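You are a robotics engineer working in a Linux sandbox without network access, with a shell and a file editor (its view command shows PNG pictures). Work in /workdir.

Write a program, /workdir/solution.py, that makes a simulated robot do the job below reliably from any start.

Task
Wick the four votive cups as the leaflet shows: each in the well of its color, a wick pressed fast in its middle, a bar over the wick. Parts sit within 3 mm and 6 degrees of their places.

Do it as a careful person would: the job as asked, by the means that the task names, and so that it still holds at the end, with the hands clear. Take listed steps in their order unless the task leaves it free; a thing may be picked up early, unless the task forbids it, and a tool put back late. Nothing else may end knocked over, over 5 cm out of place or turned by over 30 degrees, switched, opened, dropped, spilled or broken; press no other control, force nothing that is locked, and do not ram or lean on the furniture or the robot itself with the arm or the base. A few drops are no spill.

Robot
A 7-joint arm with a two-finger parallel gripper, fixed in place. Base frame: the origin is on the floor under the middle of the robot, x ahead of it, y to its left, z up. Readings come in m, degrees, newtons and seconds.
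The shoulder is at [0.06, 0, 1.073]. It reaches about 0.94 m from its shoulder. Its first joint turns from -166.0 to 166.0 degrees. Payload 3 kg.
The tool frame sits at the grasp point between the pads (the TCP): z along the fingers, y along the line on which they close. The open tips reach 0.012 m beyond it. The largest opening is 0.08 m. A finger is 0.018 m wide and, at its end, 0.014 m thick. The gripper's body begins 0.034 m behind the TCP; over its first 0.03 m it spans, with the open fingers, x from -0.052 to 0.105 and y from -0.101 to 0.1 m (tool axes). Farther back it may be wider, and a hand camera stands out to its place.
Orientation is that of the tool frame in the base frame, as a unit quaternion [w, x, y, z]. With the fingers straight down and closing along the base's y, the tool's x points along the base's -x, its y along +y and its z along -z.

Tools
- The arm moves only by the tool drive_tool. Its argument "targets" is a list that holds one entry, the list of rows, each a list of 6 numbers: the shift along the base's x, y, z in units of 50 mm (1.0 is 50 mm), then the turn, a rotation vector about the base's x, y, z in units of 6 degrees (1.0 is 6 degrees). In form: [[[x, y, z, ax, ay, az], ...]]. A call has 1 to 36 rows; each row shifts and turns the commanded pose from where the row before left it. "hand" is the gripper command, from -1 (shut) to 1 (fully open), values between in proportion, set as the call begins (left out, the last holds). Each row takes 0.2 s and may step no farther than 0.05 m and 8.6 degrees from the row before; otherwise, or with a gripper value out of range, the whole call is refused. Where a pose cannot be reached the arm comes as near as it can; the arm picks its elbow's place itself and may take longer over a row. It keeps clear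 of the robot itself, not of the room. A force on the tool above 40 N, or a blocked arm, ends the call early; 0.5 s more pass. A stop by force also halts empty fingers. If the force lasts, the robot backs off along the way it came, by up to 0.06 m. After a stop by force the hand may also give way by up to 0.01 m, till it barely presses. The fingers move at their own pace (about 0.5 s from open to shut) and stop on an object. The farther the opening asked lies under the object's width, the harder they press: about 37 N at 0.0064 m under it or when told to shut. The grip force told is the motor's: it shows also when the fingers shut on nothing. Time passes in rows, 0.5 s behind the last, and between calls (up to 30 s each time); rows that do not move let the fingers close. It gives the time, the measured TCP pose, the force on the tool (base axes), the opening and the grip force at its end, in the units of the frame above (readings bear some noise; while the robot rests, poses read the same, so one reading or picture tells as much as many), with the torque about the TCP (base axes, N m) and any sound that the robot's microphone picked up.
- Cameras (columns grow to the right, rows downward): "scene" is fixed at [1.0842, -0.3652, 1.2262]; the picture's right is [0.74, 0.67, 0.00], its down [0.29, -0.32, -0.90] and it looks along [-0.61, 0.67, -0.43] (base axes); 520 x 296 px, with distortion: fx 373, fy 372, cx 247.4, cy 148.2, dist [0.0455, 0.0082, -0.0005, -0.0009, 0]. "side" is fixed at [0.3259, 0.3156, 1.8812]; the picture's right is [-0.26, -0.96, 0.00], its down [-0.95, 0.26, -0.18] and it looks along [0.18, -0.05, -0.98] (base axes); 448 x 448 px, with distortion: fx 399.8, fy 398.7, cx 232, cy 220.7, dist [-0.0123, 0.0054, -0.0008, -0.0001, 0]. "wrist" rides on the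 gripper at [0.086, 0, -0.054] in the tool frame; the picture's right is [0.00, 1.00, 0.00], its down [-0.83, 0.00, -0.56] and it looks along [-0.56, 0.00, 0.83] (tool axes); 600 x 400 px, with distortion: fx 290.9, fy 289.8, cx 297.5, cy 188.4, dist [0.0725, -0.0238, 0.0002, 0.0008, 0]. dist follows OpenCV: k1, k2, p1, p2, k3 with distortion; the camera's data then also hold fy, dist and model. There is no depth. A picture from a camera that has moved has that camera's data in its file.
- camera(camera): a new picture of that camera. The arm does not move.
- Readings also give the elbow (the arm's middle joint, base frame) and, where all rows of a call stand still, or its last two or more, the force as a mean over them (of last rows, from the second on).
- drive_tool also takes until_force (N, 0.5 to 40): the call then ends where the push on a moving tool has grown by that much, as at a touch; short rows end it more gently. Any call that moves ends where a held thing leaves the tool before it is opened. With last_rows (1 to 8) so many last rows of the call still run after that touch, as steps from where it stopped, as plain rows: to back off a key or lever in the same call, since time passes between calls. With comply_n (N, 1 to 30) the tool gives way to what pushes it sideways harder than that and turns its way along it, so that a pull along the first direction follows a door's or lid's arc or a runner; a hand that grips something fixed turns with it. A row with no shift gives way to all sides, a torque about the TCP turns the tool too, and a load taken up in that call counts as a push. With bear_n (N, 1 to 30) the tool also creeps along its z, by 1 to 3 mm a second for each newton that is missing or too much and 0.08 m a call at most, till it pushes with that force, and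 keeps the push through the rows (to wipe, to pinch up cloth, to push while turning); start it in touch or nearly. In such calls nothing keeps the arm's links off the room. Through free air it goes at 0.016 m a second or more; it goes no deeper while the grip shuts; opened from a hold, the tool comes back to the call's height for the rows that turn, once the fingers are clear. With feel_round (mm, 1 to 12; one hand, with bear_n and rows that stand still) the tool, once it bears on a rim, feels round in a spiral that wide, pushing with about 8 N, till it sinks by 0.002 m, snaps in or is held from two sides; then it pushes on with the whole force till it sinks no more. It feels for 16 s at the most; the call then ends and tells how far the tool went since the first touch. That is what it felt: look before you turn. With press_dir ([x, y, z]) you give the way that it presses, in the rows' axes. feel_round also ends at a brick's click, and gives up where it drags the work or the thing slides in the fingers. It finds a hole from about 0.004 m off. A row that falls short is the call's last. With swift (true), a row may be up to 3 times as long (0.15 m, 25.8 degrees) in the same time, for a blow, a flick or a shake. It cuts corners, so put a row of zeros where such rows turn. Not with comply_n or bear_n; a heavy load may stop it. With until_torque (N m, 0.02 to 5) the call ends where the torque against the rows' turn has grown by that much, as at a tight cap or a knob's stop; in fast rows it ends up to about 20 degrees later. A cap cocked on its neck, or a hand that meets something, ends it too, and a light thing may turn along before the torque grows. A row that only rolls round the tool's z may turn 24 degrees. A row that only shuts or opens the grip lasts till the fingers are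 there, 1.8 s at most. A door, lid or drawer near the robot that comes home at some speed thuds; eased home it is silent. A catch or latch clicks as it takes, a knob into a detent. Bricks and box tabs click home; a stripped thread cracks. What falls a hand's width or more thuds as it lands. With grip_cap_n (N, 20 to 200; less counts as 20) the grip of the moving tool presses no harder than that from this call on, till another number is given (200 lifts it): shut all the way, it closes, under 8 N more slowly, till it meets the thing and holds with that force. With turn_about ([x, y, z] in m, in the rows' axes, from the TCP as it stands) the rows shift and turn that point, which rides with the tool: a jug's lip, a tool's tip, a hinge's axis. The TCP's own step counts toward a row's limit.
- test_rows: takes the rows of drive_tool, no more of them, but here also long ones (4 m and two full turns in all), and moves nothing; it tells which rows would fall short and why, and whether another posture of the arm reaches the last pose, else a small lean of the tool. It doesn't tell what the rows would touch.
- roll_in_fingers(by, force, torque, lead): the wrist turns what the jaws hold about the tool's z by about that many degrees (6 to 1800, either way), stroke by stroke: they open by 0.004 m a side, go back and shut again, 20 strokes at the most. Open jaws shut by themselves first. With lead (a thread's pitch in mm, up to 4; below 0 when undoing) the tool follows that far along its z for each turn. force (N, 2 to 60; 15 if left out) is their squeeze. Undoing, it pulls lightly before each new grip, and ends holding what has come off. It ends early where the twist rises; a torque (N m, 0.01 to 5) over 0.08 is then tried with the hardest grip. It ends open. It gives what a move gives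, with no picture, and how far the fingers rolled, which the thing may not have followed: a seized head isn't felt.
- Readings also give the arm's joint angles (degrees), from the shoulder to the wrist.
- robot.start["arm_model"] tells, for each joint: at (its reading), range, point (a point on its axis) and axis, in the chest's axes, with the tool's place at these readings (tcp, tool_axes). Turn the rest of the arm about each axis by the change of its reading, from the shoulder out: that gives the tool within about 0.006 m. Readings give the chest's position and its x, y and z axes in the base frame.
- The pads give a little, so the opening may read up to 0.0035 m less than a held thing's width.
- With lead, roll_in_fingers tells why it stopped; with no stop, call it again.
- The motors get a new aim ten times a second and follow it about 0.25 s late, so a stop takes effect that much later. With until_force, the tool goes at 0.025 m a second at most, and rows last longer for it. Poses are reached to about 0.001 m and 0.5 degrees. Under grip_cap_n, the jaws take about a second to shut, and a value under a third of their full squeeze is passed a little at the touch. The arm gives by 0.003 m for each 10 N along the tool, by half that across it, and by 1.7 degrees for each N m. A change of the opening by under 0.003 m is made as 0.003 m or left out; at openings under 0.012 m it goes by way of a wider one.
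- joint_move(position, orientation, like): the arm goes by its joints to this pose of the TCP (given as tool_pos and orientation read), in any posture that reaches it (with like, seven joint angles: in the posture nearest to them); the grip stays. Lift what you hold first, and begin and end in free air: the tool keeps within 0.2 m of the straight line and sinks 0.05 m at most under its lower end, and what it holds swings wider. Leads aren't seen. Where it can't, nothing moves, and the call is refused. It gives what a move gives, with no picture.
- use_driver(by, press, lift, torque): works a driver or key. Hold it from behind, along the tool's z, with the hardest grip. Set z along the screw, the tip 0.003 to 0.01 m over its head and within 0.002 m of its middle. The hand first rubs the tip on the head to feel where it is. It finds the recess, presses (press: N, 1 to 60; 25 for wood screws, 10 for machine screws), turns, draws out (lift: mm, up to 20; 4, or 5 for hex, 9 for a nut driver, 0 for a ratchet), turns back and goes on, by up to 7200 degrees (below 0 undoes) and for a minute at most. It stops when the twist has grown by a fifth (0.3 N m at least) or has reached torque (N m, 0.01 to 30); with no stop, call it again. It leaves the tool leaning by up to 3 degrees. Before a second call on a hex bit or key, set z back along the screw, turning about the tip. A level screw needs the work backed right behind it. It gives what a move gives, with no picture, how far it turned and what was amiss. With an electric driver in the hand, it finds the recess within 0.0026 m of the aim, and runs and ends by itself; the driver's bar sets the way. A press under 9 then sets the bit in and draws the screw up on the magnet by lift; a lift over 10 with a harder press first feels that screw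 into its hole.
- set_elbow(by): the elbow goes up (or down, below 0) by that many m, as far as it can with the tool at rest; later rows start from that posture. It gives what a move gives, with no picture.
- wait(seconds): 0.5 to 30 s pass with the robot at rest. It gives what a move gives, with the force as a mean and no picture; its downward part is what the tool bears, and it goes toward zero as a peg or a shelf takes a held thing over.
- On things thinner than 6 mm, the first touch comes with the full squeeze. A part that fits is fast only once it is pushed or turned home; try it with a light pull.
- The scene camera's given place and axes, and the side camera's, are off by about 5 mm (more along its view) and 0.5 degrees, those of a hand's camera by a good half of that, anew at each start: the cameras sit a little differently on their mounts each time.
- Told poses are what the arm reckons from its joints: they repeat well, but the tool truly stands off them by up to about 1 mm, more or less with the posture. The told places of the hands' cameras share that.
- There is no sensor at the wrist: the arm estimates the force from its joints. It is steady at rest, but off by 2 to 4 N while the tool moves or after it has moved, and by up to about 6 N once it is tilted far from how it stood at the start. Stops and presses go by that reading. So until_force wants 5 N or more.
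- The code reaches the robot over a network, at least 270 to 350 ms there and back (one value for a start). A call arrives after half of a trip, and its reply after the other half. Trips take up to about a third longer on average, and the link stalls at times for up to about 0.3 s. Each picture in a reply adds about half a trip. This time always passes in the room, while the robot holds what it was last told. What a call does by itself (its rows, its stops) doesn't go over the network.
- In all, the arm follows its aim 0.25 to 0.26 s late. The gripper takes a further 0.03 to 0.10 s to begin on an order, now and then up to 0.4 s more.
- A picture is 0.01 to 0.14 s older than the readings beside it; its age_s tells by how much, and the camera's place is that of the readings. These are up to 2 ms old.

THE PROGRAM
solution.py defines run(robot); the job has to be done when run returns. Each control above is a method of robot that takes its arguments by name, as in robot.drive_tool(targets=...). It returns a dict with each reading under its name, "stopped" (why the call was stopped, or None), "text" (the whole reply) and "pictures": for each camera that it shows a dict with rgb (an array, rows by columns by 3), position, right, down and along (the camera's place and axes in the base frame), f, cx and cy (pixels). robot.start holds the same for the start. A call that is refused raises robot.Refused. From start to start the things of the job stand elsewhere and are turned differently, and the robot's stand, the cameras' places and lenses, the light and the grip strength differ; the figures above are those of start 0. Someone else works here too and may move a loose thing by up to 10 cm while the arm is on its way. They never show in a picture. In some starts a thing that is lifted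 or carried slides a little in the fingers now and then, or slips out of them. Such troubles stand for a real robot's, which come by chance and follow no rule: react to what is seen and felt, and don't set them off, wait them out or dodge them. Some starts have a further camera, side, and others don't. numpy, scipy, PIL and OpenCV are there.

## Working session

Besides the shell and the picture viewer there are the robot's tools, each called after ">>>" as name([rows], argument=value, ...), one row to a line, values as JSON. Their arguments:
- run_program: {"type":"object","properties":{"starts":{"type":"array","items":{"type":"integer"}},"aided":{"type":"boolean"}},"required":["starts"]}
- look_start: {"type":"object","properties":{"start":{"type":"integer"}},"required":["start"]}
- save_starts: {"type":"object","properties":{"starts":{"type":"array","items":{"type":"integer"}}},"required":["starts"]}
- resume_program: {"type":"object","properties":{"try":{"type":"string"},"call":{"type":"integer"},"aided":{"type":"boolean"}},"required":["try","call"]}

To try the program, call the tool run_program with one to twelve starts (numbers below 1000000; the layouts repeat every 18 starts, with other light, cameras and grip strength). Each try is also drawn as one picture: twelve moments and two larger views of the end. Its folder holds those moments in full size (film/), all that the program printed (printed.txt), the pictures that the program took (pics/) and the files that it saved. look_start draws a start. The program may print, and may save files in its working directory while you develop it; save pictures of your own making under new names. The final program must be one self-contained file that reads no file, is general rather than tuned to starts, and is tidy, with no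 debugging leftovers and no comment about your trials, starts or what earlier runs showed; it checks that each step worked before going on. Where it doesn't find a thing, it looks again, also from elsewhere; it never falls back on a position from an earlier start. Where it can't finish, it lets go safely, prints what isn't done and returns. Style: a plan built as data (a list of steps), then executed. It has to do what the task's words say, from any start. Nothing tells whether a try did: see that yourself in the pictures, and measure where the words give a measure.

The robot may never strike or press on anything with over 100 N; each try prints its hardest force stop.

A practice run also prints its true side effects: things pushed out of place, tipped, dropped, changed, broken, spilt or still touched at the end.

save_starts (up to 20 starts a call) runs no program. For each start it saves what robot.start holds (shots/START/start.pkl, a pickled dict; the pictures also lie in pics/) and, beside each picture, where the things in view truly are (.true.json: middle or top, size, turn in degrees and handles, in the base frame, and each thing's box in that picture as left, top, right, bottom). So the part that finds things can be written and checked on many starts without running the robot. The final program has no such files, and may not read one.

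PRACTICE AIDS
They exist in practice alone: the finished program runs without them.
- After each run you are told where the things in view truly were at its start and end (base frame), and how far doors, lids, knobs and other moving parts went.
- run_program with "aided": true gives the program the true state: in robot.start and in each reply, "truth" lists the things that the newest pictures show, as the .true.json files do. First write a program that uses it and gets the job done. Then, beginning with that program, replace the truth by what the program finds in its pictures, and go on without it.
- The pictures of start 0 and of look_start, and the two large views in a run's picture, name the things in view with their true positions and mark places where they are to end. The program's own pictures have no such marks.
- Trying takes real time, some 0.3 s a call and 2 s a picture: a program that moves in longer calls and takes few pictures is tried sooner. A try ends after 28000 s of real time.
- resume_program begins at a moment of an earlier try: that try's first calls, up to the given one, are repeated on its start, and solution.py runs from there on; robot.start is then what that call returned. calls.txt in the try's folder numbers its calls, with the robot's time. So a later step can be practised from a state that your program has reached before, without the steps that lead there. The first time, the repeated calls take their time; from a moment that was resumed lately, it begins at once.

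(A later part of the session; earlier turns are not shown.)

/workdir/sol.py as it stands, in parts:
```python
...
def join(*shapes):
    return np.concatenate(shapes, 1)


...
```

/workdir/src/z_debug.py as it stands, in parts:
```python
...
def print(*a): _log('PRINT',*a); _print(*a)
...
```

>>> run_program(starts=[132,133,134,135,136,137,138,139,140,141], aided=true)

```text
start 132: the program ran to its end; ended at 1041 s after 709 calls; force stops 0; side effects: none; picture: runs/049_start132/film.png
truly, at the start (base frame, m): pouring plate middle [0.263, 0.59, 0.75], turned 83.0 degrees; white votive cup middle [-0.205, 0.556, 0.766], turned -34.0 degrees; votive wick middle [0.433, 0.571, 0.777], turned -24.0 degrees; centering bar middle [0.119, 0.645, 0.747], turned -75.0 degrees; green votive cup middle [-0.121, 0.665, 0.766], turned -124.0 degrees; votive wick middle [0.381, 0.567, 0.777], turned -9.0 degrees; centering bar middle [0.437, 0.503, 0.747], turned 90.0 degrees; blue votive cup middle [-0.089, 0.494, 0.766], turned 103.0 degrees; votive wick middle [0.401, 0.728, 0.777], turned -13.0 degrees; centering bar middle [0.439, 0.629, 0.747], turned 12.0 degrees; red votive cup middle [0.007, 0.52, 0.766], turned -14.0 degrees; votive wick middle [0.453, 0.674, 0.777], turned 20.0 degrees; centering bar middle [0.55, 0.481, 0.747], turned 44.0 degrees; leaflet middle [0.104, 0.893, 0.873], turned -3.0 degrees
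truly, at the end (base frame, m): pouring plate middle [0.263, 0.59, 0.75], turned 83.0 degrees; white votive cup middle [-0.205, 0.556, 0.766], turned -34.0 degrees; votive wick middle [0.433, 0.571, 0.777], turned -24.0 degrees; centering bar middle [0.119, 0.645, 0.747], turned -75.0 degrees; green votive cup middle [0.246, 0.549, 0.778], turned 123.0 degrees; votive wick middle [0.381, 0.567, 0.777], turned -9.0 degrees; centering bar middle [0.437, 0.503, 0.747], turned 90.0 degrees; blue votive cup middle [-0.089, 0.494, 0.766], turned 103.0 degrees; votive wick middle [0.401, 0.728, 0.777], turned -13.0 degrees; centering bar middle [0.439, 0.629, 0.747], turned 12.0 degrees; red votive cup middle [0.007, 0.52, 0.766], turned -14.0 degrees; votive wick middle [0.247, 0.55, 0.796], turned -71.0 degrees; centering bar middle [0.247, 0.55, 0.806], turned -7.0 degrees; leaflet middle [0.104, 0.893, 0.873], turned -3.0 degrees

start 133: the program ran to its end; ended at 1067 s after 714 calls; force stops 0; side effects: none; picture: runs/049_start133/film.png
truly, at the start (base frame, m): pouring plate middle [0.511, 0.427, 0.75], turned -45.0 degrees; white votive cup middle [0.393, 0.386, 0.766], turned -175.0 degrees; votive wick middle [0.703, 0.414, 0.777], turned -35.0 degrees; centering bar middle [0.681, 0.462, 0.747], turned -117.0 degrees; green votive cup middle [0.547, 0.564, 0.766], turned -4.0 degrees; votive wick middle [0.697, 0.285, 0.777], turned -52.0 degrees; centering bar middle [0.635, 0.204, 0.747], turned -75.0 degrees; blue votive cup middle [0.434, 0.716, 0.766], turned -163.0 degrees; votive wick middle [0.721, 0.335, 0.777], turned -59.0 degrees; centering bar middle [0.658, 0.088, 0.747], turned -101.0 degrees; red votive cup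 middle [0.164, 0.624, 0.766], turned 100.0 degrees; votive wick middle [0.707, 0.222, 0.777], turned -13.0 degrees; centering bar middle [0.756, 0.136, 0.747], turned 46.0 degrees
truly, at the end (base frame, m): pouring plate middle [0.511, 0.427, 0.75], turned -45.0 degrees; white votive cup middle [0.393, 0.386, 0.766], turned -175.0 degrees; votive wick middle [0.703, 0.414, 0.777], turned -35.0 degrees; centering bar middle [0.681, 0.462, 0.747], turned -117.0 degrees; green votive cup middle [0.547, 0.564, 0.766], turned -4.0 degrees; votive wick middle [0.697, 0.285, 0.777], turned -52.0 degrees; centering bar middle [0.635, 0.204, 0.747], turned -75.0 degrees; blue votive cup middle [0.55, 0.406, 0.778], turned 167.0 degrees; votive wick middle [0.549, 0.406, 0.795], turned -15.0 degrees; centering bar middle [0.55, 0.406, 0.806], turned -133.0 degrees; red votive cup middle [0.164, 0.624, 0.766], turned 100.0 degrees; votive wick middle [0.707, 0.222, 0.777], turned -13.0 degrees; centering bar middle [0.756, 0.136, 0.747], turned 46.0 degrees; leaflet middle [0.802, 0.575, 0.873], turned -43.0 degrees

start 134: the program ran to its end; ended at 1047 s after 720 calls; force stops 0; side effects: none; picture: runs/049_start134/film.png
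truly, at the start (base frame, m): pouring plate middle [0.069, 0.605, 0.75], turned 32.0 degrees; white votive cup middle [-0.237, 0.749, 0.766], turned 44.0 degrees; votive wick middle [0.255, 0.78, 0.777], turned -15.0 degrees; centering bar middle [0.282, 0.592, 0.747], turned 106.0 degrees; green votive cup middle [-0.187, 0.563, 0.766], turned -122.0 degrees; votive wick middle [0.311, 0.759, 0.777], turned -25.0 degrees; centering bar middle [0.319, 0.481, 0.747], turned 119.0 degrees; blue votive cup middle [-0.305, 0.489, 0.766], turned 6.0 degrees; votive wick middle [0.388, 0.803, 0.777], turned -4.0 degrees; centering bar middle [0.366, 0.565, 0.747], turned -38.0 degrees; red votive cup middle [-0.272, 0.654, 0.766], turned 6.0 degrees; votive wick middle [0.365, 0.706, 0.777], turned -20.0 degrees; centering bar middle [0.463, 0.595, 0.747], turned -104.0 degrees
truly, at the end (base frame, m): pouring plate middle [0.069, 0.605, 0.75], turned 32.0 degrees; white votive cup middle [-0.237, 0.749, 0.766], turned 44.0 degrees; votive wick middle [0.255, 0.78, 0.777], turned -15.0 degrees; centering bar middle [0.282, 0.592, 0.747], turned 106.0 degrees; green votive cup middle [-0.187, 0.563, 0.766], turned -122.0 degrees; votive wick middle [0.311, 0.759, 0.777], turned -25.0 degrees; centering bar middle [0.319, 0.481, 0.747], turned 119.0 degrees; blue votive cup middle [0.1, 0.638, 0.778], turned 9.0 degrees; votive wick middle [0.388, 0.803, 0.777], turned -4.0 degrees; centering bar middle [0.366, 0.565, 0.747], turned -38.0 degrees; red votive cup middle [-0.272, 0.654, 0.766], turned 6.0 degrees; votive wick middle [0.1, 0.639, 0.795], turned 62.0 degrees; centering bar middle [0.101, 0.639, 0.806], turned -55.0 degrees; leaflet middle [0.105, 0.929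, 0.873], turned -2.0 degrees
truly, parts that move: blue mailer right inner wall turns from 90 (shut) to 0 (open) degrees: 0 at the start, 0 to 0 on the way, 0 at the end

start 135: the program ran to its end; ended at 1027 s after 717 calls; force stops 0; side effects: none; picture: runs/049_start135/film.png
truly, at the start (base frame, m): pouring plate middle [0.341, 0.551, 0.75], turned -161.0 degrees; white votive cup middle [0.154, 0.75, 0.766], turned -28.0 degrees; votive wick middle [0.504, 0.486, 0.777], turned -151.0 degrees; centering bar middle [0.376, 0.355, 0.747], turned 65.0 degrees; green votive cup middle [0.094, 0.622, 0.766], turned 23.0 degrees; votive wick middle [0.515, 0.337, 0.777], turned -25.0 degrees; centering bar middle [0.435, 0.27, 0.747], turned 16.0 degrees; blue votive cup middle [0.034, 0.758, 0.766], turned 179.0 degrees; votive wick middle [0.572, 0.466, 0.777], turned -63.0 degrees; centering bar middle [0.635, 0.51, 0.747], turned -13.0 degrees; red votive cup middle [0.289, 0.768, 0.766], turned -89.0 degrees; votive wick middle [0.545, 0.304, 0.777], turned 144.0 degrees; centering bar middle [0.5, 0.245, 0.747], turned -162.0 degrees
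truly, at the end (base frame, m): pouring plate middle [0.341, 0.551, 0.75], turned -161.0 degrees; white votive cup middle [0.467, 0.583, 0.778], turned -8.0 degrees; votive wick middle [0.504, 0.486, 0.777], turned -151.0 degrees; centering bar middle [0.467, 0.583, 0.806], turned 116.0 degrees; green votive cup middle [0.094, 0.622, 0.766], turned 23.0 degrees; votive wick middle [0.515, 0.337, 0.777], turned -25.0 degrees; centering bar middle [0.435, 0.27, 0.747], turned 16.0 degrees; blue votive cup middle [0.034, 0.758, 0.766], turned 179.0 degrees; votive wick middle [0.468, 0.583, 0.795], turned -7.0 degrees; centering bar middle [0.635, 0.51, 0.747], turned -13.0 degrees; red votive cup middle [0.289, 0.768, 0.766], turned -89.0 degrees; votive wick middle [0.545, 0.304, 0.777], turned 144.0 degrees; centering bar middle [0.5, 0.245, 0.747], turned -162.0 degrees; leaflet middle [0.519, 0.831, 0.873], turned -41.0 degrees

start 136: the program ran to its end; ended at 1042 s after 694 calls; force stops 0; side effects: none; picture: runs/049_start136/film.png
truly, at the start (base frame, m): pouring plate middle [0.378, 0.42, 0.75], turned -124.0 degrees; white votive cup middle [0.3, 0.601, 0.766], turned -44.0 degrees; votive wick middle [0.499, 0.205, 0.777], turned 46.0 degrees; centering bar middle [0.595, 0.359, 0.747], turned 33.0 degrees; green votive cup middle [0.2, 0.558, 0.766], turned -153.0 degrees; votive wick middle [0.579, 0.263, 0.777], turned -54.0 degrees; centering bar middle [0.65, 0.314, 0.747], turned 119.0 degrees; blue votive cup middle [0.199, 0.716, 0.766], turned 154.0 degrees; votive wick middle [0.709, 0.206, 0.777], turned -15.0 degrees; centering bar middle [0.603, 0.178, 0.747], turned -58.0 degrees; red votive cup middle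 [0.442, 0.266, 0.766], turned -133.0 degrees; votive wick middle [0.769, 0.123, 0.777], turned -105.0 degrees; centering bar middle [0.564, 0.029, 0.747], turned -166.0 degrees
truly, at the end (base frame, m): pouring plate middle [0.378, 0.42, 0.75], turned -124.0 degrees; white votive cup middle [0.3, 0.601, 0.766], turned -44.0 degrees; votive wick middle [0.412, 0.45, 0.796], turned -38.0 degrees; centering bar middle [0.595, 0.359, 0.747], turned 33.0 degrees; green votive cup middle [0.412, 0.449, 0.778], turned 125.0 degrees; votive wick middle [0.579, 0.263, 0.777], turned -54.0 degrees; centering bar middle [0.65, 0.314, 0.747], turned 119.0 degrees; blue votive cup middle [0.199, 0.716, 0.766], turned 154.0 degrees; votive wick middle [0.709, 0.206, 0.777], turned -15.0 degrees; centering bar middle [0.603, 0.178, 0.747], turned -58.0 degrees; red votive cup middle [0.442, 0.266, 0.766], turned -133.0 degrees; votive wick middle [0.769, 0.123, 0.777], turned -105.0 degrees; centering bar middle [0.412, 0.449, 0.806], turned 147.0 degrees; leaflet middle [0.609, 0.673, 0.873], turned -42.0 degrees
truly, parts that move: blue mailer right inner wall turns from 90 (shut) to 0 (open) degrees: 0 at the start, 0 to 0 on the way, 0 at the end

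start 137: the program ran to its end; ended at 1041 s after 763 calls; force stops 0; side effects: none; picture: runs/049_start137/film.png
truly, at the start (base frame, m): pouring plate middle [0.128, 0.572, 0.75], turned -6.0 degrees; white votive cup middle [-0.07, 0.416, 0.766], turned -59.0 degrees; votive wick middle [0.335, 0.539, 0.777], turned 8.0 degrees; centering bar middle [0.312, 0.434, 0.747], turned -142.0 degrees; green votive cup middle [-0.122, 0.599, 0.766], turned -139.0 degrees; votive wick middle [0.413, 0.54, 0.777], turned -149.0 degrees; centering bar middle [0.369, 0.45, 0.747], turned 90.0 degrees; blue votive cup middle [-0.252, 0.621, 0.766], turned 95.0 degrees; votive wick middle [0.385, 0.703, 0.777], turned 5.0 degrees; centering bar middle [0.475, 0.659, 0.747], turned -62.0 degrees; red votive cup middle [0.131, 0.432, 0.766], turned -148.0 degrees; votive wick middle [0.394, 0.629, 0.777], turned 15.0 degrees; centering bar middle [0.476, 0.377, 0.747], turned 91.0 degrees
truly, at the end (base frame, m): pouring plate middle [0.128, 0.572, 0.75], turned -6.0 degrees; white votive cup middle [-0.07, 0.416, 0.766], turned -59.0 degrees; votive wick middle [0.335, 0.539, 0.777], turned 8.0 degrees; centering bar middle [0.312, 0.434, 0.747], turned -142.0 degrees; green votive cup middle [-0.122, 0.599, 0.766], turned -139.0 degrees; votive wick middle [0.413, 0.54, 0.777], turned -149.0 degrees; centering bar middle [0.369, 0.45, 0.747], turned 90.0 degrees; blue votive cup middle [0.172, 0.58, 0.778], turned 59.0 degrees; votive wick middle [0.385, 0.703, 0.777], turned 5.0 degrees; centering bar middle [0.475, 0.659, 0.747], turned -62.0 degrees; red votive cup middle [0.131, 0.432, 0.766], turned -148.0 degrees; votive wick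 middle [0.172, 0.58, 0.795], turned 23.0 degrees; centering bar middle [0.172, 0.58, 0.806], turned 84.0 degrees; leaflet middle [0.125, 0.81, 0.873], turned 8.0 degrees
truly, parts that move: blue mailer right inner wall turns from 90 (shut) to 0 (open) degrees: 0 at the start, 0 to 0 on the way, 0 at the end

start 138: the program ran to its end; ended at 1042 s after 694 calls; force stops 0; side effects: none; picture: runs/049_start138/film.png
truly, at the start (base frame, m): pouring plate middle [0.016, 0.619, 0.75], turned -79.0 degrees; white votive cup middle [-0.274, 0.671, 0.766], turned 143.0 degrees; votive wick middle [0.155, 0.679, 0.777], turned 160.0 degrees; centering bar middle [0.272, 0.582, 0.747], turned -15.0 degrees; green votive cup middle [-0.153, 0.483, 0.766], turned 32.0 degrees; votive wick middle [0.261, 0.635, 0.777], turned 6.0 degrees; centering bar middle [0.25, 0.496, 0.747], turned 56.0 degrees; blue votive cup middle [-0.309, 0.47, 0.766], turned -48.0 degrees; votive wick middle [0.317, 0.661, 0.777], turned 14.0 degrees; centering bar middle [0.345, 0.546, 0.747], turned 102.0 degrees; red votive cup middle [-0.169, 0.577, 0.766], turned -145.0 degrees; votive wick middle [0.362, 0.657, 0.777], turned -164.0 degrees; centering bar middle [0.437, 0.592, 0.747], turned 46.0 degrees
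truly, at the end (base frame, m): pouring plate middle [0.016, 0.619, 0.75], turned -79.0 degrees; white votive cup middle [-0.274, 0.671, 0.766], turned 143.0 degrees; votive wick middle [0.035, 0.579, 0.795], turned 72.0 degrees; centering bar middle [0.272, 0.582, 0.747], turned -15.0 degrees; green votive cup middle [-0.153, 0.483, 0.766], turned 32.0 degrees; votive wick middle [0.261, 0.635, 0.777], turned 6.0 degrees; centering bar middle [0.035, 0.578, 0.806], turned 11.0 degrees; blue votive cup middle [0.036, 0.579, 0.778], turned -142.0 degrees; votive wick middle [0.317, 0.661, 0.777], turned 14.0 degrees; centering bar middle [0.345, 0.546, 0.747], turned 102.0 degrees; red votive cup middle [-0.169, 0.577, 0.766], turned -145.0 degrees; votive wick middle [0.362, 0.657, 0.777], turned -164.0 degrees; centering bar middle [0.437, 0.592, 0.747], turned 46.0 degrees; leaflet middle [0.032, 0.935, 0.873], turned 3.0 degrees
truly, parts that move: blue mailer right inner wall turns from 90 (shut) to 0 (open) degrees: 0 at the start, 0 to 0 on the way, 0 at the end

start 139: the program ran to its end; ended at 1038 s after 709 calls; force stops 0; side effects: none; picture: runs/049_start139/film.png
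truly, at the start (base frame, m): pouring plate middle [0.431, 0.484, 0.75], turned 46.0 degrees; white votive cup middle [0.168, 0.582, 0.766], turned -126.0 degrees; votive wick middle [0.69, 0.404, 0.777], turned 168.0 degrees; centering bar middle [0.506, 0.363, 0.747], turned 65.0 degrees; green votive cup middle [0.248, 0.5, 0.766], turned -122.0 degrees; votive wick middle [0.739, 0.222, 0.777], turned -13.0 degrees; centering bar middle [0.743, 0.372, 0.747], turned -162.0 degrees; blue votive cup middle [0.381, 0.763, 0.766], turned 67.0 degrees; votive wick middle [0.631, 0.27, 0.777], turned -73.0 degrees; centering bar middle [0.625, 0.121, 0.747], turned 78.0 degrees; red votive cup middle [0.286, 0.645, 0.766], turned -47.0 degrees; votive wick middle [0.722, 0.114, 0.777], turned -175.0 degrees; centering bar middle [0.773, 0.152, 0.747], turned 175.0 degrees; sealed travel tin middle [0.049, 0.785, 0.75], turned -45.0 degrees
truly, at the end (base frame, m): pouring plate middle [0.431, 0.484, 0.75], turned 46.0 degrees; white votive cup middle [0.333, 0.401, 0.778], turned -61.0 degrees; votive wick middle [0.69, 0.404, 0.777], turned 168.0 degrees; centering bar middle [0.334, 0.401, 0.806], turned 139.0 degrees; green votive cup middle [0.248, 0.5, 0.766], turned -122.0 degrees; votive wick middle [0.739, 0.222, 0.777], turned -13.0 degrees; centering bar middle [0.743, 0.372, 0.747], turned -162.0 degrees; blue votive cup middle [0.381, 0.763, 0.766], turned 67.0 degrees; votive wick middle [0.334, 0.401, 0.795], turned 20.0 degrees; centering bar middle [0.625, 0.121, 0.747], turned 78.0 degrees; red votive cup middle [0.286, 0.645, 0.766], turned -47.0 degrees; votive wick middle [0.722, 0.114, 0.777], turned -175.0 degrees; centering bar middle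 [0.773, 0.152, 0.747], turned 175.0 degrees
truly, parts that move: blue mailer right inner wall turns from 90 (shut) to 0 (open) degrees: 0 at the start, 0 to 0 on the way, 0 at the end

start 140: the program ran to its end; ended at 1063 s after 720 calls; force stops 0; side effects: none; picture: runs/049_start140/film.png
truly, at the start (base frame, m): pouring plate middle [0.314, 0.509, 0.75], turned -94.0 degrees; white votive cup middle [0.055, 0.381, 0.766], turned -141.0 degrees; votive wick middle [0.48, 0.561, 0.777], turned -14.0 degrees; centering bar middle [0.466, 0.478, 0.747], turned -43.0 degrees; green votive cup middle [0.126, 0.502, 0.766], turned -54.0 degrees; votive wick middle [0.519, 0.601, 0.777], turned -11.0 degrees; centering bar middle [0.593, 0.513, 0.747], turned 83.0 degrees; blue votive cup middle [-0.115, 0.622, 0.766], turned 120.0 degrees; votive wick middle [0.607, 0.696, 0.777], turned -14.0 degrees; centering bar middle [0.548, 0.409, 0.747], turned 85.0 degrees; red votive cup middle [-0.06, 0.371, 0.766], turned -66.0 degrees; votive wick middle [0.718, 0.456, 0.777], turned 4.0 degrees; centering bar middle [0.639, 0.372, 0.747], turned 51.0 degrees
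truly, at the end (base frame, m): pouring plate middle [0.314, 0.509, 0.75], turned -94.0 degrees; white votive cup middle [0.336, 0.637, 0.778], turned 124.0 degrees; votive wick middle [0.336, 0.637, 0.795], turned -65.0 degrees; centering bar middle [0.466, 0.478, 0.747], turned -43.0 degrees; green votive cup middle [0.126, 0.502, 0.766], turned -54.0 degrees; votive wick middle [0.519, 0.601, 0.777], turned -11.0 degrees; centering bar middle [0.593, 0.513, 0.747], turned 83.0 degrees; blue votive cup middle [-0.115, 0.622, 0.766], turned 120.0 degrees; votive wick middle [0.607, 0.696, 0.777], turned -14.0 degrees; centering bar middle [0.548, 0.409, 0.747], turned 85.0 degrees; red votive cup middle [-0.06, 0.371, 0.766], turned -66.0 degrees; votive wick middle [0.718, 0.456, 0.777], turned 4.0 degrees; centering bar middle [0.336, 0.638, 0.806], turned -5.0 degrees; leaflet middle [0.368, 0.865, 0.873], turned 0.0 degrees
truly, parts that move: blue mailer right inner wall turns from 90 (shut) to 0 (open) degrees: 0 at the start, 0 to 0 on the way, 0 at the end

start 141: the program ran to its end; ended at 1043 s after 715 calls; force stops 0; side effects: none; picture: runs/049_start141/film.png
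truly, at the start (base frame, m): pouring plate middle [0.232, 0.592, 0.75], turned -4.0 degrees; white votive cup middle [0.232, 0.45, 0.766], turned -153.0 degrees; votive wick middle [0.452, 0.592, 0.777], turned -13.0 degrees; centering bar middle [0.318, 0.74, 0.747], turned 49.0 degrees; green votive cup middle [-0.201, 0.566, 0.766], turned 82.0 degrees; votive wick middle [0.498, 0.616, 0.777], turned 16.0 degrees; centering bar middle [0.518, 0.549, 0.747], turned 121.0 degrees; blue votive cup middle [-0.076, 0.729, 0.766], turned 24.0 degrees; votive wick middle [0.608, 0.652, 0.777], turned -11.0 degrees; centering bar middle [0.54, 0.435, 0.747], turned 88.0 degrees; red votive cup middle [0.117, 0.429, 0.766], turned 116.0 degrees; votive wick middle [0.653, 0.628, 0.777], turned -140.0 degrees; centering bar middle [0.645, 0.471, 0.747], turned 131.0 degrees
truly, at the end (base frame, m): pouring plate middle [0.232, 0.592, 0.75], turned -4.0 degrees; white votive cup middle [0.232, 0.45, 0.766], turned -153.0 degrees; votive wick middle [0.276, 0.601, 0.796], turned 24.0 degrees; centering bar middle [0.318, 0.74, 0.747], turned 49.0 degrees; green votive cup middle [-0.201, 0.566, 0.766], turned 82.0 degrees; votive wick middle [0.498, 0.616, 0.777], turned 16.0 degrees; centering bar middle [0.518, 0.549, 0.747], turned 121.0 degrees; blue votive cup middle [0.276, 0.601, 0.778], turned 4.0 degrees; votive wick middle [0.608, 0.652, 0.777], turned -11.0 degrees; centering bar middle [0.276, 0.601, 0.806], turned 84.0 degrees; red votive cup middle [0.117, 0.429, 0.766], turned 116.0 degrees; votive wick middle [0.653, 0.628, 0.777], turned -140.0 degrees; centering bar middle [0.645, 0.471, 0.747], turned 131.0 degrees; leaflet middle [0.235, 0.909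, 0.873], turned 0.0 degrees
truly, parts that move: blue mailer right inner wall turns from 90 (shut) to 0 (open) degrees: 0 at the start, 0 to 0 on the way, 0 at the end
```

```bash
cd /workdir; cat > dev/t27.py <<'E'
import glob,json,sys,collections,numpy as np
R=[]
for f in sorted(glob.glob(f'runs/{sys.argv[1]}_*/trials.txt')):
    for l in open(f): r=json.loads(l); r['s']=int(f.split('/')[1][9:]); R.append(r)
def tab(name,key,sel):
    D=collections.defaultdict(list)
    for r in R:
        if sel(r): D[key(r)].append(r['ok'])
    print(name,' | '.join('%s: %d/%d'%(k,sum(v),len(v)) for k,v in sorted(D.items())))
if __name__=='__main__':
  tab('kind',lambda r:(r['kind'],r['bar']),lambda r:1)
  T=lambda r:r['kind']=='top'
  for k in(-1,0,1,2): tab('k%d F'%k,lambda r:min(round(r['F'][-1][2]*2)/2,6),lambda r:T(r) and r['k']==k)
  tab('F',lambda r:min(round(r['F'][-1][2]*2)/2,6),T)
  tab('start',lambda r:r['s'],T); tab('lean',lambda r:r['lean'],T); tab('tilt',lambda r:r['tilt'],T)
  A=lambda r:r['kind']=='again'
  tab('again prev',lambda r:(r['prev'],r['bar']),A); tab('again start',lambda r:r['s'],A); tab('again d',lambda r:round((r['y']-r['yh'])*2)/2,A)
  tab('seen',lambda r:str(r['seen']),lambda r:1)
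  print([(r['s'],r['ok'],r['off']) for r in R if r['kind']=='bar'])
E
python3 dev/t27.py 049; grep -h "OFFSET\|servo" runs/049*/out.txt | cut -c1-80 | head -60
```

```text
kind ('again', False): 29/41 | ('again', True): 0/8 | ('bar', True): 2/10 | ('crush', False): 1/7 | ('top', False): 28/167 | ('top', True): 6/152
k-1 F -2.5: 0/1 | -0.5: 0/3 | 0.0: 0/3 | 0.5: 0/5 | 1.0: 0/9 | 1.5: 0/6 | 2.0: 2/10 | 2.5: 1/5 | 3.0: 1/4 | 3.5: 0/4 | 4.0: 0/1 | 4.5: 0/3 | 5.0: 0/2 | 5.5: 0/2 | 6: 0/3
k0 F -2.0: 0/1 | 0.0: 0/1 | 0.5: 0/1 | 1.0: 1/5 | 1.5: 3/13 | 2.0: 3/11 | 2.5: 3/13 | 3.0: 2/15 | 3.5: 3/9 | 4.0: 2/7 | 4.5: 1/8 | 5.0: 2/5 | 5.5: 1/6 | 6: 2/5
k1 F -2.0: 1/1 | -0.5: 0/4 | 0.0: 0/3 | 0.5: 0/4 | 1.0: 0/4 | 1.5: 1/19 | 2.0: 0/14 | 2.5: 2/10 | 3.0: 1/6 | 3.5: 0/11 | 4.0: 0/3 | 4.5: 0/4 | 5.0: 0/4 | 5.5: 0/5 | 6: 2/7
k2 F -1.5: 0/1 | -0.5: 0/1 | 0.5: 0/1 | 1.0: 0/9 | 1.5: 0/3 | 2.0: 0/9 | 2.5: 0/11 | 3.0: 0/3 | 3.5: 0/5 | 4.0: 0/3 | 4.5: 0/7 | 5.0: 0/1 | 5.5: 0/1 | 6: 0/4
F -2.5: 0/1 | -2.0: 1/2 | -1.5: 0/1 | -0.5: 0/8 | 0.0: 0/7 | 0.5: 0/11 | 1.0: 1/27 | 1.5: 4/41 | 2.0: 5/44 | 2.5: 6/39 | 3.0: 4/28 | 3.5: 3/29 | 4.0: 2/14 | 4.5: 1/22 | 5.0: 2/12 | 5.5: 1/14 | 6: 4/19
start 132: 2/35 | 133: 6/29 | 134: 3/31 | 135: 3/32 | 136: 4/32 | 137: 4/31 | 138: 3/33 | 139: 3/35 | 140: 4/31 | 141: 2/30
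lean -2: 6/58 | -1: 8/64 | 0: 7/72 | 1: 7/61 | 2: 6/64
tilt 0: 34/314 | 1: 0/4 | 9: 0/1
again prev (0, False): 8/14 | (0, True): 0/4 | (2, False): 10/14 | (2, True): 0/3 | (3, False): 11/13 | (3, True): 0/1
again start 132: 0/1 | 133: 6/10 | 134: 3/4 | 135: 3/4 | 136: 2/5 | 137: 8/9 | 138: 0/3 | 139: 1/3 | 140: 4/7 | 141: 2/3
again d -1.0: 3/5 | -0.5: 7/14 | 0.0: 14/22 | 0.5: 4/6 | 1.0: 1/1 | 1.5: 0/1
seen False: 3/322 | True: 63/63
[(132, False, [0.0, 1.0]), (133, True, [0.0, 1.0]), (134, False, [0.0, 1.0]), (135, False, [-1.0, 1.0]), (136, False, [0.0, 0.0]), (137, False, [-1.0, -1.0]), (138, True, [-1.0, 0.0]), (139, False, [0.0, 1.0]), (140, False, [-1.0, -1.0]), (141, False, [0.0, 0.0])]
 113.8 #59 servo 0.7 [-0.38 -0.03  0.  ]
 130.9 #70 OFFSET [ 0.84 -0.21  0.  ]
 571.6 #378 servo 0.4 [ 0.08 -0.32  0.  ]
 579.7 #381 OFFSET [0.11 0.76 0.  ]
 588.8 #388 OFFSET [0.15 0.71 0.  ]
 134.4 #70 servo 0.6 [-0.17 -0.53  0.  ]
 152.1 #81 OFFSET [-0.15  0.53  0.  ]
 522.4 #338 servo 0.6 [0.5  0.23 0.  ]
 530.7 #341 OFFSET [0.29 0.87 0.  ]
 540.1 #348 OFFSET [0.36 0.82 0.  ]
 115.8 #61 servo 0.8 [ 0.71 -0.06  0.  ]
 133.4 #72 OFFSET [0.41 0.07 0.  ]
 559.0 #371 servo 0.5 [0.14 0.01 0.  ]
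 567.3 #374 OFFSET [0.42 0.65 0.  ]
 576.5 #381 OFFSET [0.56 0.5  0.  ]
 103.0 #54 servo 0.5 [ 0.01 -0.18  0.  ]
 120.1 #65 OFFSET [ 1.   -0.47  0.  ]
 678.0 #466 servo 0.5 [ 0.38 -0.17  0.  ]
 686.1 #469 OFFSET [-0.3   0.26  0.  ]
 695.2 #476 OFFSET [-1.07  0.95  0.  ]
 106.5 #54 servo 0.5 [-0.   -0.24  0.  ]
 124.1 #65 OFFSET [ 0.65 -0.28  0.  ]
 871.0 #579 servo 0.4 [-0.19  0.28  0.  ]
 879.6 #582 OFFSET [-0.4   0.06  0.  ]
 889.1 #589 OFFSET [-0.28 -0.1   0.  ]
 113.5 #63 servo 0.8 [-0.26  0.69  0.  ]
 130.2 #74 OFFSET [ 0.28 -0.46  0.  ]
 783.3 #570 servo 0.5 [-0.   -0.01  0.  ]
 791.4 #573 OFFSET [-0.18 -0.05  0.  ]
 800.2 #580 OFFSET [0.01 0.3  0.  ]
 120.8 #64 servo 1.0 [-1.48  0.32  0.  ]
 138.3 #75 OFFSET [-0.71  0.62  0.  ]
 512.8 #334 servo 0.6 [-0.04 -0.2   0.  ]
 521.1 #337 OFFSET [-0.92  0.49  0.  ]
 530.7 #344 OFFSET [-0.41  0.45  0.  ]
 111.0 #55 servo 0.4 [ 0.07 -0.08  0.  ]
 129.1 #66 OFFSET [ 1.06 -0.83  0.  ]
 544.6 #361 servo 0.5 [-0.28  0.16  0.  ]
 552.6 #364 OFFSET [1.25 0.38 0.  ]
 561.7 #371 OFFSET [0.56 0.36 0.  ]
 141.0 #71 servo 0.5 [-0.09  0.15  0.  ]
 158.6 #82 OFFSET [-1.01  0.31  0.  ]
 532.6 #345 servo 0.6 [0.34 0.22 0.  ]
 541.0 #348 OFFSET [-0.75 -0.45  0.  ]
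 550.4 #355 OFFSET [-0.63 -0.43  0.  ]
 110.4 #56 servo 0.5 [0.24 0.13 0.  ]
 128.2 #67 OFFSET [-0.29 -0.16  0.  ]
 642.1 #433 servo 0.5 [-0.22 -0.44  0.  ]
 650.3 #436 OFFSET [-0.53  0.26  0.  ]
 659.7 #443 OFFSET [-0.3   0.42  0.  ]
```

```bash
cd /workdir && python3 - <<'E'
import sys; sys.argv=['x','049']; sys.path.insert(0,'dev')
from t27 import *
for s in range(132,142):
    print(s,' '.join(('B' if r['kind']=='bar' else 'C' if r['kind']=='crush' else 'a' if r['kind']=='again' else 'k%d:%.1f'%(r['k'],r['F'][-1][2]))+('+' if r['ok'] else '-') for r in R if r['s']==s))
for r in [r for r in R if r['s']==133][:14]: print({k:v for k,v in r.items() if k not in('s','bar','t','seen')})
E
```

```text
132 k1:3.3- k0:3.1- k1:5.7- k2:2.2- k0:1.9+ a- k0:1.5- k-1:3.5- k1:2.7- k1:2.5- k1:4.7- k1:2.7- k-1:6.6- k2:1.0- k0:4.7- k2:2.3- k-1:6.3- k-1:2.0+ B- k1:3.2- k1:1.8- k-1:0.4- k0:-1.8- k1:0.6- k2:1.2- k1:0.4- k-1:1.8- k1:2.6- k0:2.7- k2:4.7- k0:3.5- k1:0.8- k-1:3.9- k-1:1.5- k0:6.4- k1:2.1- k0:5.2-
133 k2:4.8- k2:2.2- k0:1.8+ a+ a+ a+ C- k0:3.3+ a+ a+ a+ C+ C- k-1:2.3- k2:3.9- k0:1.0- k1:2.7- k-1:2.4- k-1:1.8+ B+ a- k0:2.6- k2:4.6- k-1:0.6- k2:4.3- k1:-0.3- k-1:1.6- k-1:1.9- k1:5.4- k2:3.8- k0:4.8+ a- k0:1.0- k0:2.7- k-1:1.3- k0:1.5+ a- k0:2.2+ a- k1:1.7- k0:2.8- k-1:0.9- k1:3.3-
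134 k2:7.0- k0:0.7- k0:4.7- k0:0.8- k2:1.6- k1:3.5- k0:3.8- k1:3.0- k1:-0.4- k0:2.4- k-1:1.2- k0:2.9+ a+ a+ a+ C- k-1:4.9- k0:6.0+ B- k1:0.4- k1:1.5- k2:4.3- k0:4.4- k-1:-0.4- k0:3.7+ a- k1:3.1- k1:4.7- k1:2.0- k2:-1.5- k2:2.1- k1:6.7- k0:3.4- k2:2.4- k-1:0.3- k2:2.4- k-1:-0.7-
135 k1:-1.8+ a+ a+ a+ C- k1:5.0- k2:1.9- k0:4.1- k-1:1.9- k2:3.3- k2:1.0- k0:4.3+ a- k1:3.8- k0:2.6- k0:3.8- k2:-0.4- k2:2.1- k0:1.5- k2:4.3- k1:1.6- k1:3.9- k0:1.9- k1:-0.5- k0:3.8+ B- k-1:2.4- k2:3.1- k0:4.7- k-1:-2.4- k0:1.6- k1:0.0- k0:4.7- k-1:-0.6- k0:3.1- k1:0.4- k2:3.6- k-1:1.0-
136 k1:1.1- k2:2.5- k1:4.6- k1:2.2- k-1:3.1- k2:2.2- k-1:0.8- k-1:2.8- k-1:5.1- k1:3.5- k1:5.9+ a- k0:1.0+ a+ a+ a- k2:2.5- k-1:4.7- k-1:1.5- k-1:1.8- k2:1.2- k0:3.6- k-1:2.1- k0:2.5- k-1:5.5- k1:3.4- k1:1.5- k1:3.8- k0:5.7- k-1:3.1- k0:3.1+ B- k1:6.7- k0:5.5- k1:2.6+ a- k2:1.2- k0:3.7-
137 k1:1.8- k0:4.9- k1:3.0+ a+ a+ a- k-1:2.8+ a+ a+ a+ C- k1:2.2- k-1:4.7- k0:1.5+ a+ a+ a+ C- k1:2.6- k1:1.5- k2:0.9- k1:-0.2- k-1:1.6- k0:5.6- k2:2.7- k-1:0.9- k0:1.5- k1:1.5- k0:1.7- k0:2.1- k-1:3.5- k1:3.1- k0:6.0+ B- k2:1.2- k0:1.9- k1:2.2- k1:3.3- k-1:0.2- k1:-0.1- k2:3.1- k0:3.0- k1:6.1-
138 k1:5.2- k1:-0.7- k1:1.3- k0:4.7- k2:3.7- k0:3.8+ a- k2:2.4- k1:3.5- k-1:2.7+ a- k2:3.6- k2:2.5- k-1:3.5- k0:2.3+ B+ a- k2:0.8- k1:2.0- k1:3.5- k1:1.6- k1:3.2- k2:3.1- k1:5.6- k1:2.1- k1:7.5- k2:1.5- k2:2.4- k0:1.5- k0:3.0- k0:1.7- k-1:0.9- k0:2.3- k2:2.2- k-1:2.0- k1:3.7- k2:1.7-
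139 k0:3.2- k0:2.2- k0:3.8- k-1:5.5- k0:3.2- k0:2.3- k1:2.5+ a+ a- k2:10.5- k0:3.1- k2:6.7- k0:2.9- k0:3.7- k-1:0.9- k1:1.7- k1:1.7- k0:5.1+ B- k-1:2.1- k-1:0.7- k0:2.8- k-1:1.5- k0:2.1- k-1:1.8- k-1:0.7- k2:6.4- k0:2.0- k1:2.5- k0:2.8- k0:4.7- k0:2.8- k-1:1.1- k1:1.8- k0:2.4+ a- k0:5.4- k1:6.2- k0:2.3-
140 k1:1.6- k1:3.4- k1:1.5- k0:2.7+ a- k0:5.6+ a+ a+ a- k1:5.9+ a+ a+ a- k1:1.6- k1:1.6- k-1:11.5- k2:3.4- k0:3.3+ B- k1:2.7- k1:5.1- k1:0.8- k1:5.2- k1:1.8- k0:5.9- k-1:2.4- k0:2.3- k2:2.3- k1:5.7- k0:1.3- k1:1.5- k0:2.1- k2:0.8- k1:5.3- k1:1.7- k0:3.9- k1:2.0- k-1:4.7- k1:1.8-
141 k0:5.4- k1:3.5- k0:0.9- k-1:3.3- k0:4.8- k2:4.6- k2:2.7- k-1:0.9- k2:4.0- k2:2.2- k1:1.6+ a+ a+ a- k2:5.5- k2:1.8- k1:1.5- k0:6.4- k1:2.2- k0:1.7+ B- k2:0.6- k0:2.1- k-1:0.0- k0:1.5- k1:0.8- k0:3.3- k1:4.3- k-1:-0.2- k0:1.7- k2:4.6- k0:3.1- k1:1.6- k0:0.1-
{'kind': 'top', 'k': 2, 'F': [[-0.3, 0.4, -0.5], [0.4, 0.6, -0.5], [-0.0, 0.3, 0.2], [0.4, 0.5, 0.6], [0.6, 0.8, -0.1], [0.2, 0.6, 4.8]], 'z': 0.8445, 'lean': -1, 'ok': False, 'y': -0.18, 'yh': 0.19, 'q': [0.99, 0.99], 'back': 2, 'op': 0.0014, 'tilt': 0, 'off': [0.0, 1.0]}
{'kind': 'top', 'k': 2, 'F': [[0.5, 0.4, -0.8], [0.5, 1.4, -0.3], [0.4, 1.1, 0.5], [-0.3, 1.3, 2.2]], 'z': 0.8447, 'lean': 1, 'ok': False, 'y': -0.42, 'yh': 0.2, 'q': [0.99, 0.99], 'back': 2, 'op': 0.0014, 'tilt': 0, 'off': [0.0, 1.0]}
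{'kind': 'top', 'k': 0, 'F': [[0.4, -0.2, 0.0], [0.4, -0.6, -0.2], [0.0, -0.4, 0.0], [0.0, -0.4, 1.8]], 'z': 0.8452, 'lean': -1, 'ok': True, 'y': -0.03, 'yh': 0.24, 'q': [0.85, 1.0], 'back': 2, 'op': 0.0014, 'tilt': 0, 'off': [0.0, 1.0]}
{'kind': 'again', 'prev': 2, 'ok': True, 'y': -0.88, 'yh': 0.21, 'q': [0.85, 1.0], 'back': 0, 'op': 0.0014, 'tilt': 0, 'off': [0.0, 1.0]}
{'kind': 'again', 'prev': 0, 'ok': True, 'y': -0.49, 'yh': 0.23, 'q': [0.92, 1.0], 'back': 3, 'op': 0.0014, 'tilt': 0, 'off': [1.0, 0.0]}
{'kind': 'again', 'prev': 3, 'ok': True, 'y': 0.21, 'yh': 0.24, 'q': [0.85, 1.0], 'back': 0, 'op': 0.0014, 'tilt': 0, 'off': [0.0, 1.0]}
{'kind': 'crush', 'ok': False, 'y': 0.13, 'yh': 0.27, 'q': [0.85, 1.0], 'back': 2, 'op': 0.0014, 'tilt': 0, 'off': [1.0, 1.0]}
{'kind': 'top', 'k': 0, 'F': [[-0.0, 0.1, 0.6], [-0.2, 0.3, 0.9], [-0.1, 0.6, 1.0], [-0.3, 0.5, 3.3]], 'z': 0.8448, 'lean': 1, 'ok': True, 'y': 0.36, 'yh': 0.24, 'q': [0.99, 0.99], 'back': 2, 'op': 0.0014, 'tilt': 0, 'off': [0.0, 0.0]}
{'kind': 'again', 'prev': 2, 'ok': True, 'y': -0.72, 'yh': 0.16, 'q': [0.85, 0.93], 'back': 3, 'op': 0.0014, 'tilt': 0, 'off': [0.0, 0.0]}
{'kind': 'again', 'prev': 3, 'ok': True, 'y': -0.44, 'yh': 0.19, 'q': [0.92, 0.92], 'back': 0, 'op': 0.0014, 'tilt': 0, 'off': [0.0, 0.0]}
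{'kind': 'again', 'prev': 0, 'ok': True, 'y': -0.31, 'yh': 0.23, 'q': [0.99, 1.0], 'back': 3, 'op': 0.0014, 'tilt': 0, 'off': [-1.0, 1.0]}
{'kind': 'crush', 'ok': True, 'y': 0.27, 'yh': 0.25, 'q': [0.85, 1.0], 'back': 0, 'op': 0.0014, 'tilt': 0, 'off': [0.0, 0.0]}
{'kind': 'crush', 'ok': False, 'y': 0.36, 'yh': 0.4, 'q': [0.99, 0.99], 'back': 2, 'op': 0.0014, 'tilt': 0, 'off': [0.0, 1.0]}
{'kind': 'top', 'k': -1, 'F': [[-0.2, -0.2, 0.2], [-0.0, 0.1, -0.2], [0.4, 0.2, -0.1], [-0.0, 0.3, 2.3]], 'z': 0.8445, 'lean': 1, 'ok': False, 'y': 0.39, 'yh': 0.23, 'q': [0.85, 0.99], 'back': 2, 'op': 0.0014, 'tilt': 0, 'off': [0.0, 0.0]}
```

```bash
cd /workdir && grep "PULL green" runs/046_start134/out.txt | tail -3; grep "PULL red" runs/046_start135/out.txt | tail -3; cat runs/046_start135/trials.txt | cut -c1-400; python3 - <<'E'
import sys; sys.argv=['x','049']; sys.path.insert(0,'dev')
from t27 import *
for s in range(132,142): print(s,np.round(np.median([r['yh'] for r in R if r['s']==s]),2),np.round(np.std([r['yh'] for r in R if r['s']==s]),2),end=' | ')
tab('k0',lambda r:r['bar'],lambda r:r['kind']=='top' and r['k']==0)
for r in R:
    if r['ok']!=r['seen']: print(r)
E
```

```text
1368.3 #869 PULL green True 1.2 False [0.752, 0.752]
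1384.0 #880 PULL green True 2 False [0.752, 0.752]
1399.3 #891 PULL green True 5 True [0.752, 0.752]
 539.4 #332   PULL red False 1.2 True [0.752, 0.755]
 748.1 #463 PULL red True 0 False [0.752, 0.752]
 758.9 #471 PULL red True 1.2 True [0.752, 0.755]
["white", true, true, [108, [0.496, -0.118, 1.058]], [108, [0.499, -0.102, 1.051]], ["white votive cup", [0.467, 0.583, 0.778], 0, [0.466, 0.584, 0.795], 0, [0.466, 0.583, 0.806], 0]]
["green", true, true, [108, [0.495, -0.117, 1.058]], [108, [0.497, -0.101, 1.052]], ["green votive cup", [0.385, 0.554, 0.778], 0, [0.384, 0.554, 0.796], 0, [0.384, 0.554, 0.806], 0]]
["blue", true, true, [108, [0.495, -0.118, 1.056]], [108, [0.498, -0.102, 1.049]], ["blue votive cup", [0.304, 0.526, 0.778], 0, [0.304, 0.528, 0.796], 0, [0.304, 0.527, 0.806], 0]]
["red", false, true, [108, [0.495, -0.119, 1.059]], [72, [0.496, -0.097, 0.029]], ["red votive cup", [0.223, 0.498, 0.778], 0, [0.223, 0.499, 0.796], 0, [0.223, 0.499, 0.806], 0]]
132 0.08 0.19 | 133 0.19 0.12 | 134 0.14 0.18 | 135 0.17 0.27 | 136 0.1 0.14 | 137 0.03 0.15 | 138 0.52 0.11 | 139 0.26 0.12 | 140 -0.01 0.33 | 141 -0.49 0.22 | k0 False: 18/53 | True: 5/47
{'kind': 'again', 'prev': 3, 'ok': True, 'seen': False, 'y': 0.23, 'yh': 0.16, 'q': [0.99, 0.99], 'back': 0, 'op': 0.0012, 'tilt': 0, 'off': [0.0, 1.0], 'bar': False, 't': 436.8, 's': 134}
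{'kind': 'again', 'prev': 3, 'ok': True, 'seen': False, 'y': 0.34, 'yh': -0.03, 'q': [0.86, 0.93], 'back': 2, 'op': 0.0014, 'tilt': 0, 'off': [0.0, 1.0], 'bar': False, 't': 210.3, 's': 137}
{'kind': 'top', 'k': 0, 'F': [[0.2, 0.3, -0.7], [0.2, 0.4, -0.4], [0.3, 0.5, 0.7], [0.2, 0.5, 3.3]], 'z': 0.8455, 'lean': -1, 'ok': True, 'seen': False, 'y': 0.01, 'yh': 0.2, 'q': [0.97, 0.92], 'back': 0, 'op': 0.0013, 'tilt': 0, 'off': [0.0, 0.0], 'bar': False, 't': 495.2, 's': 140}
```

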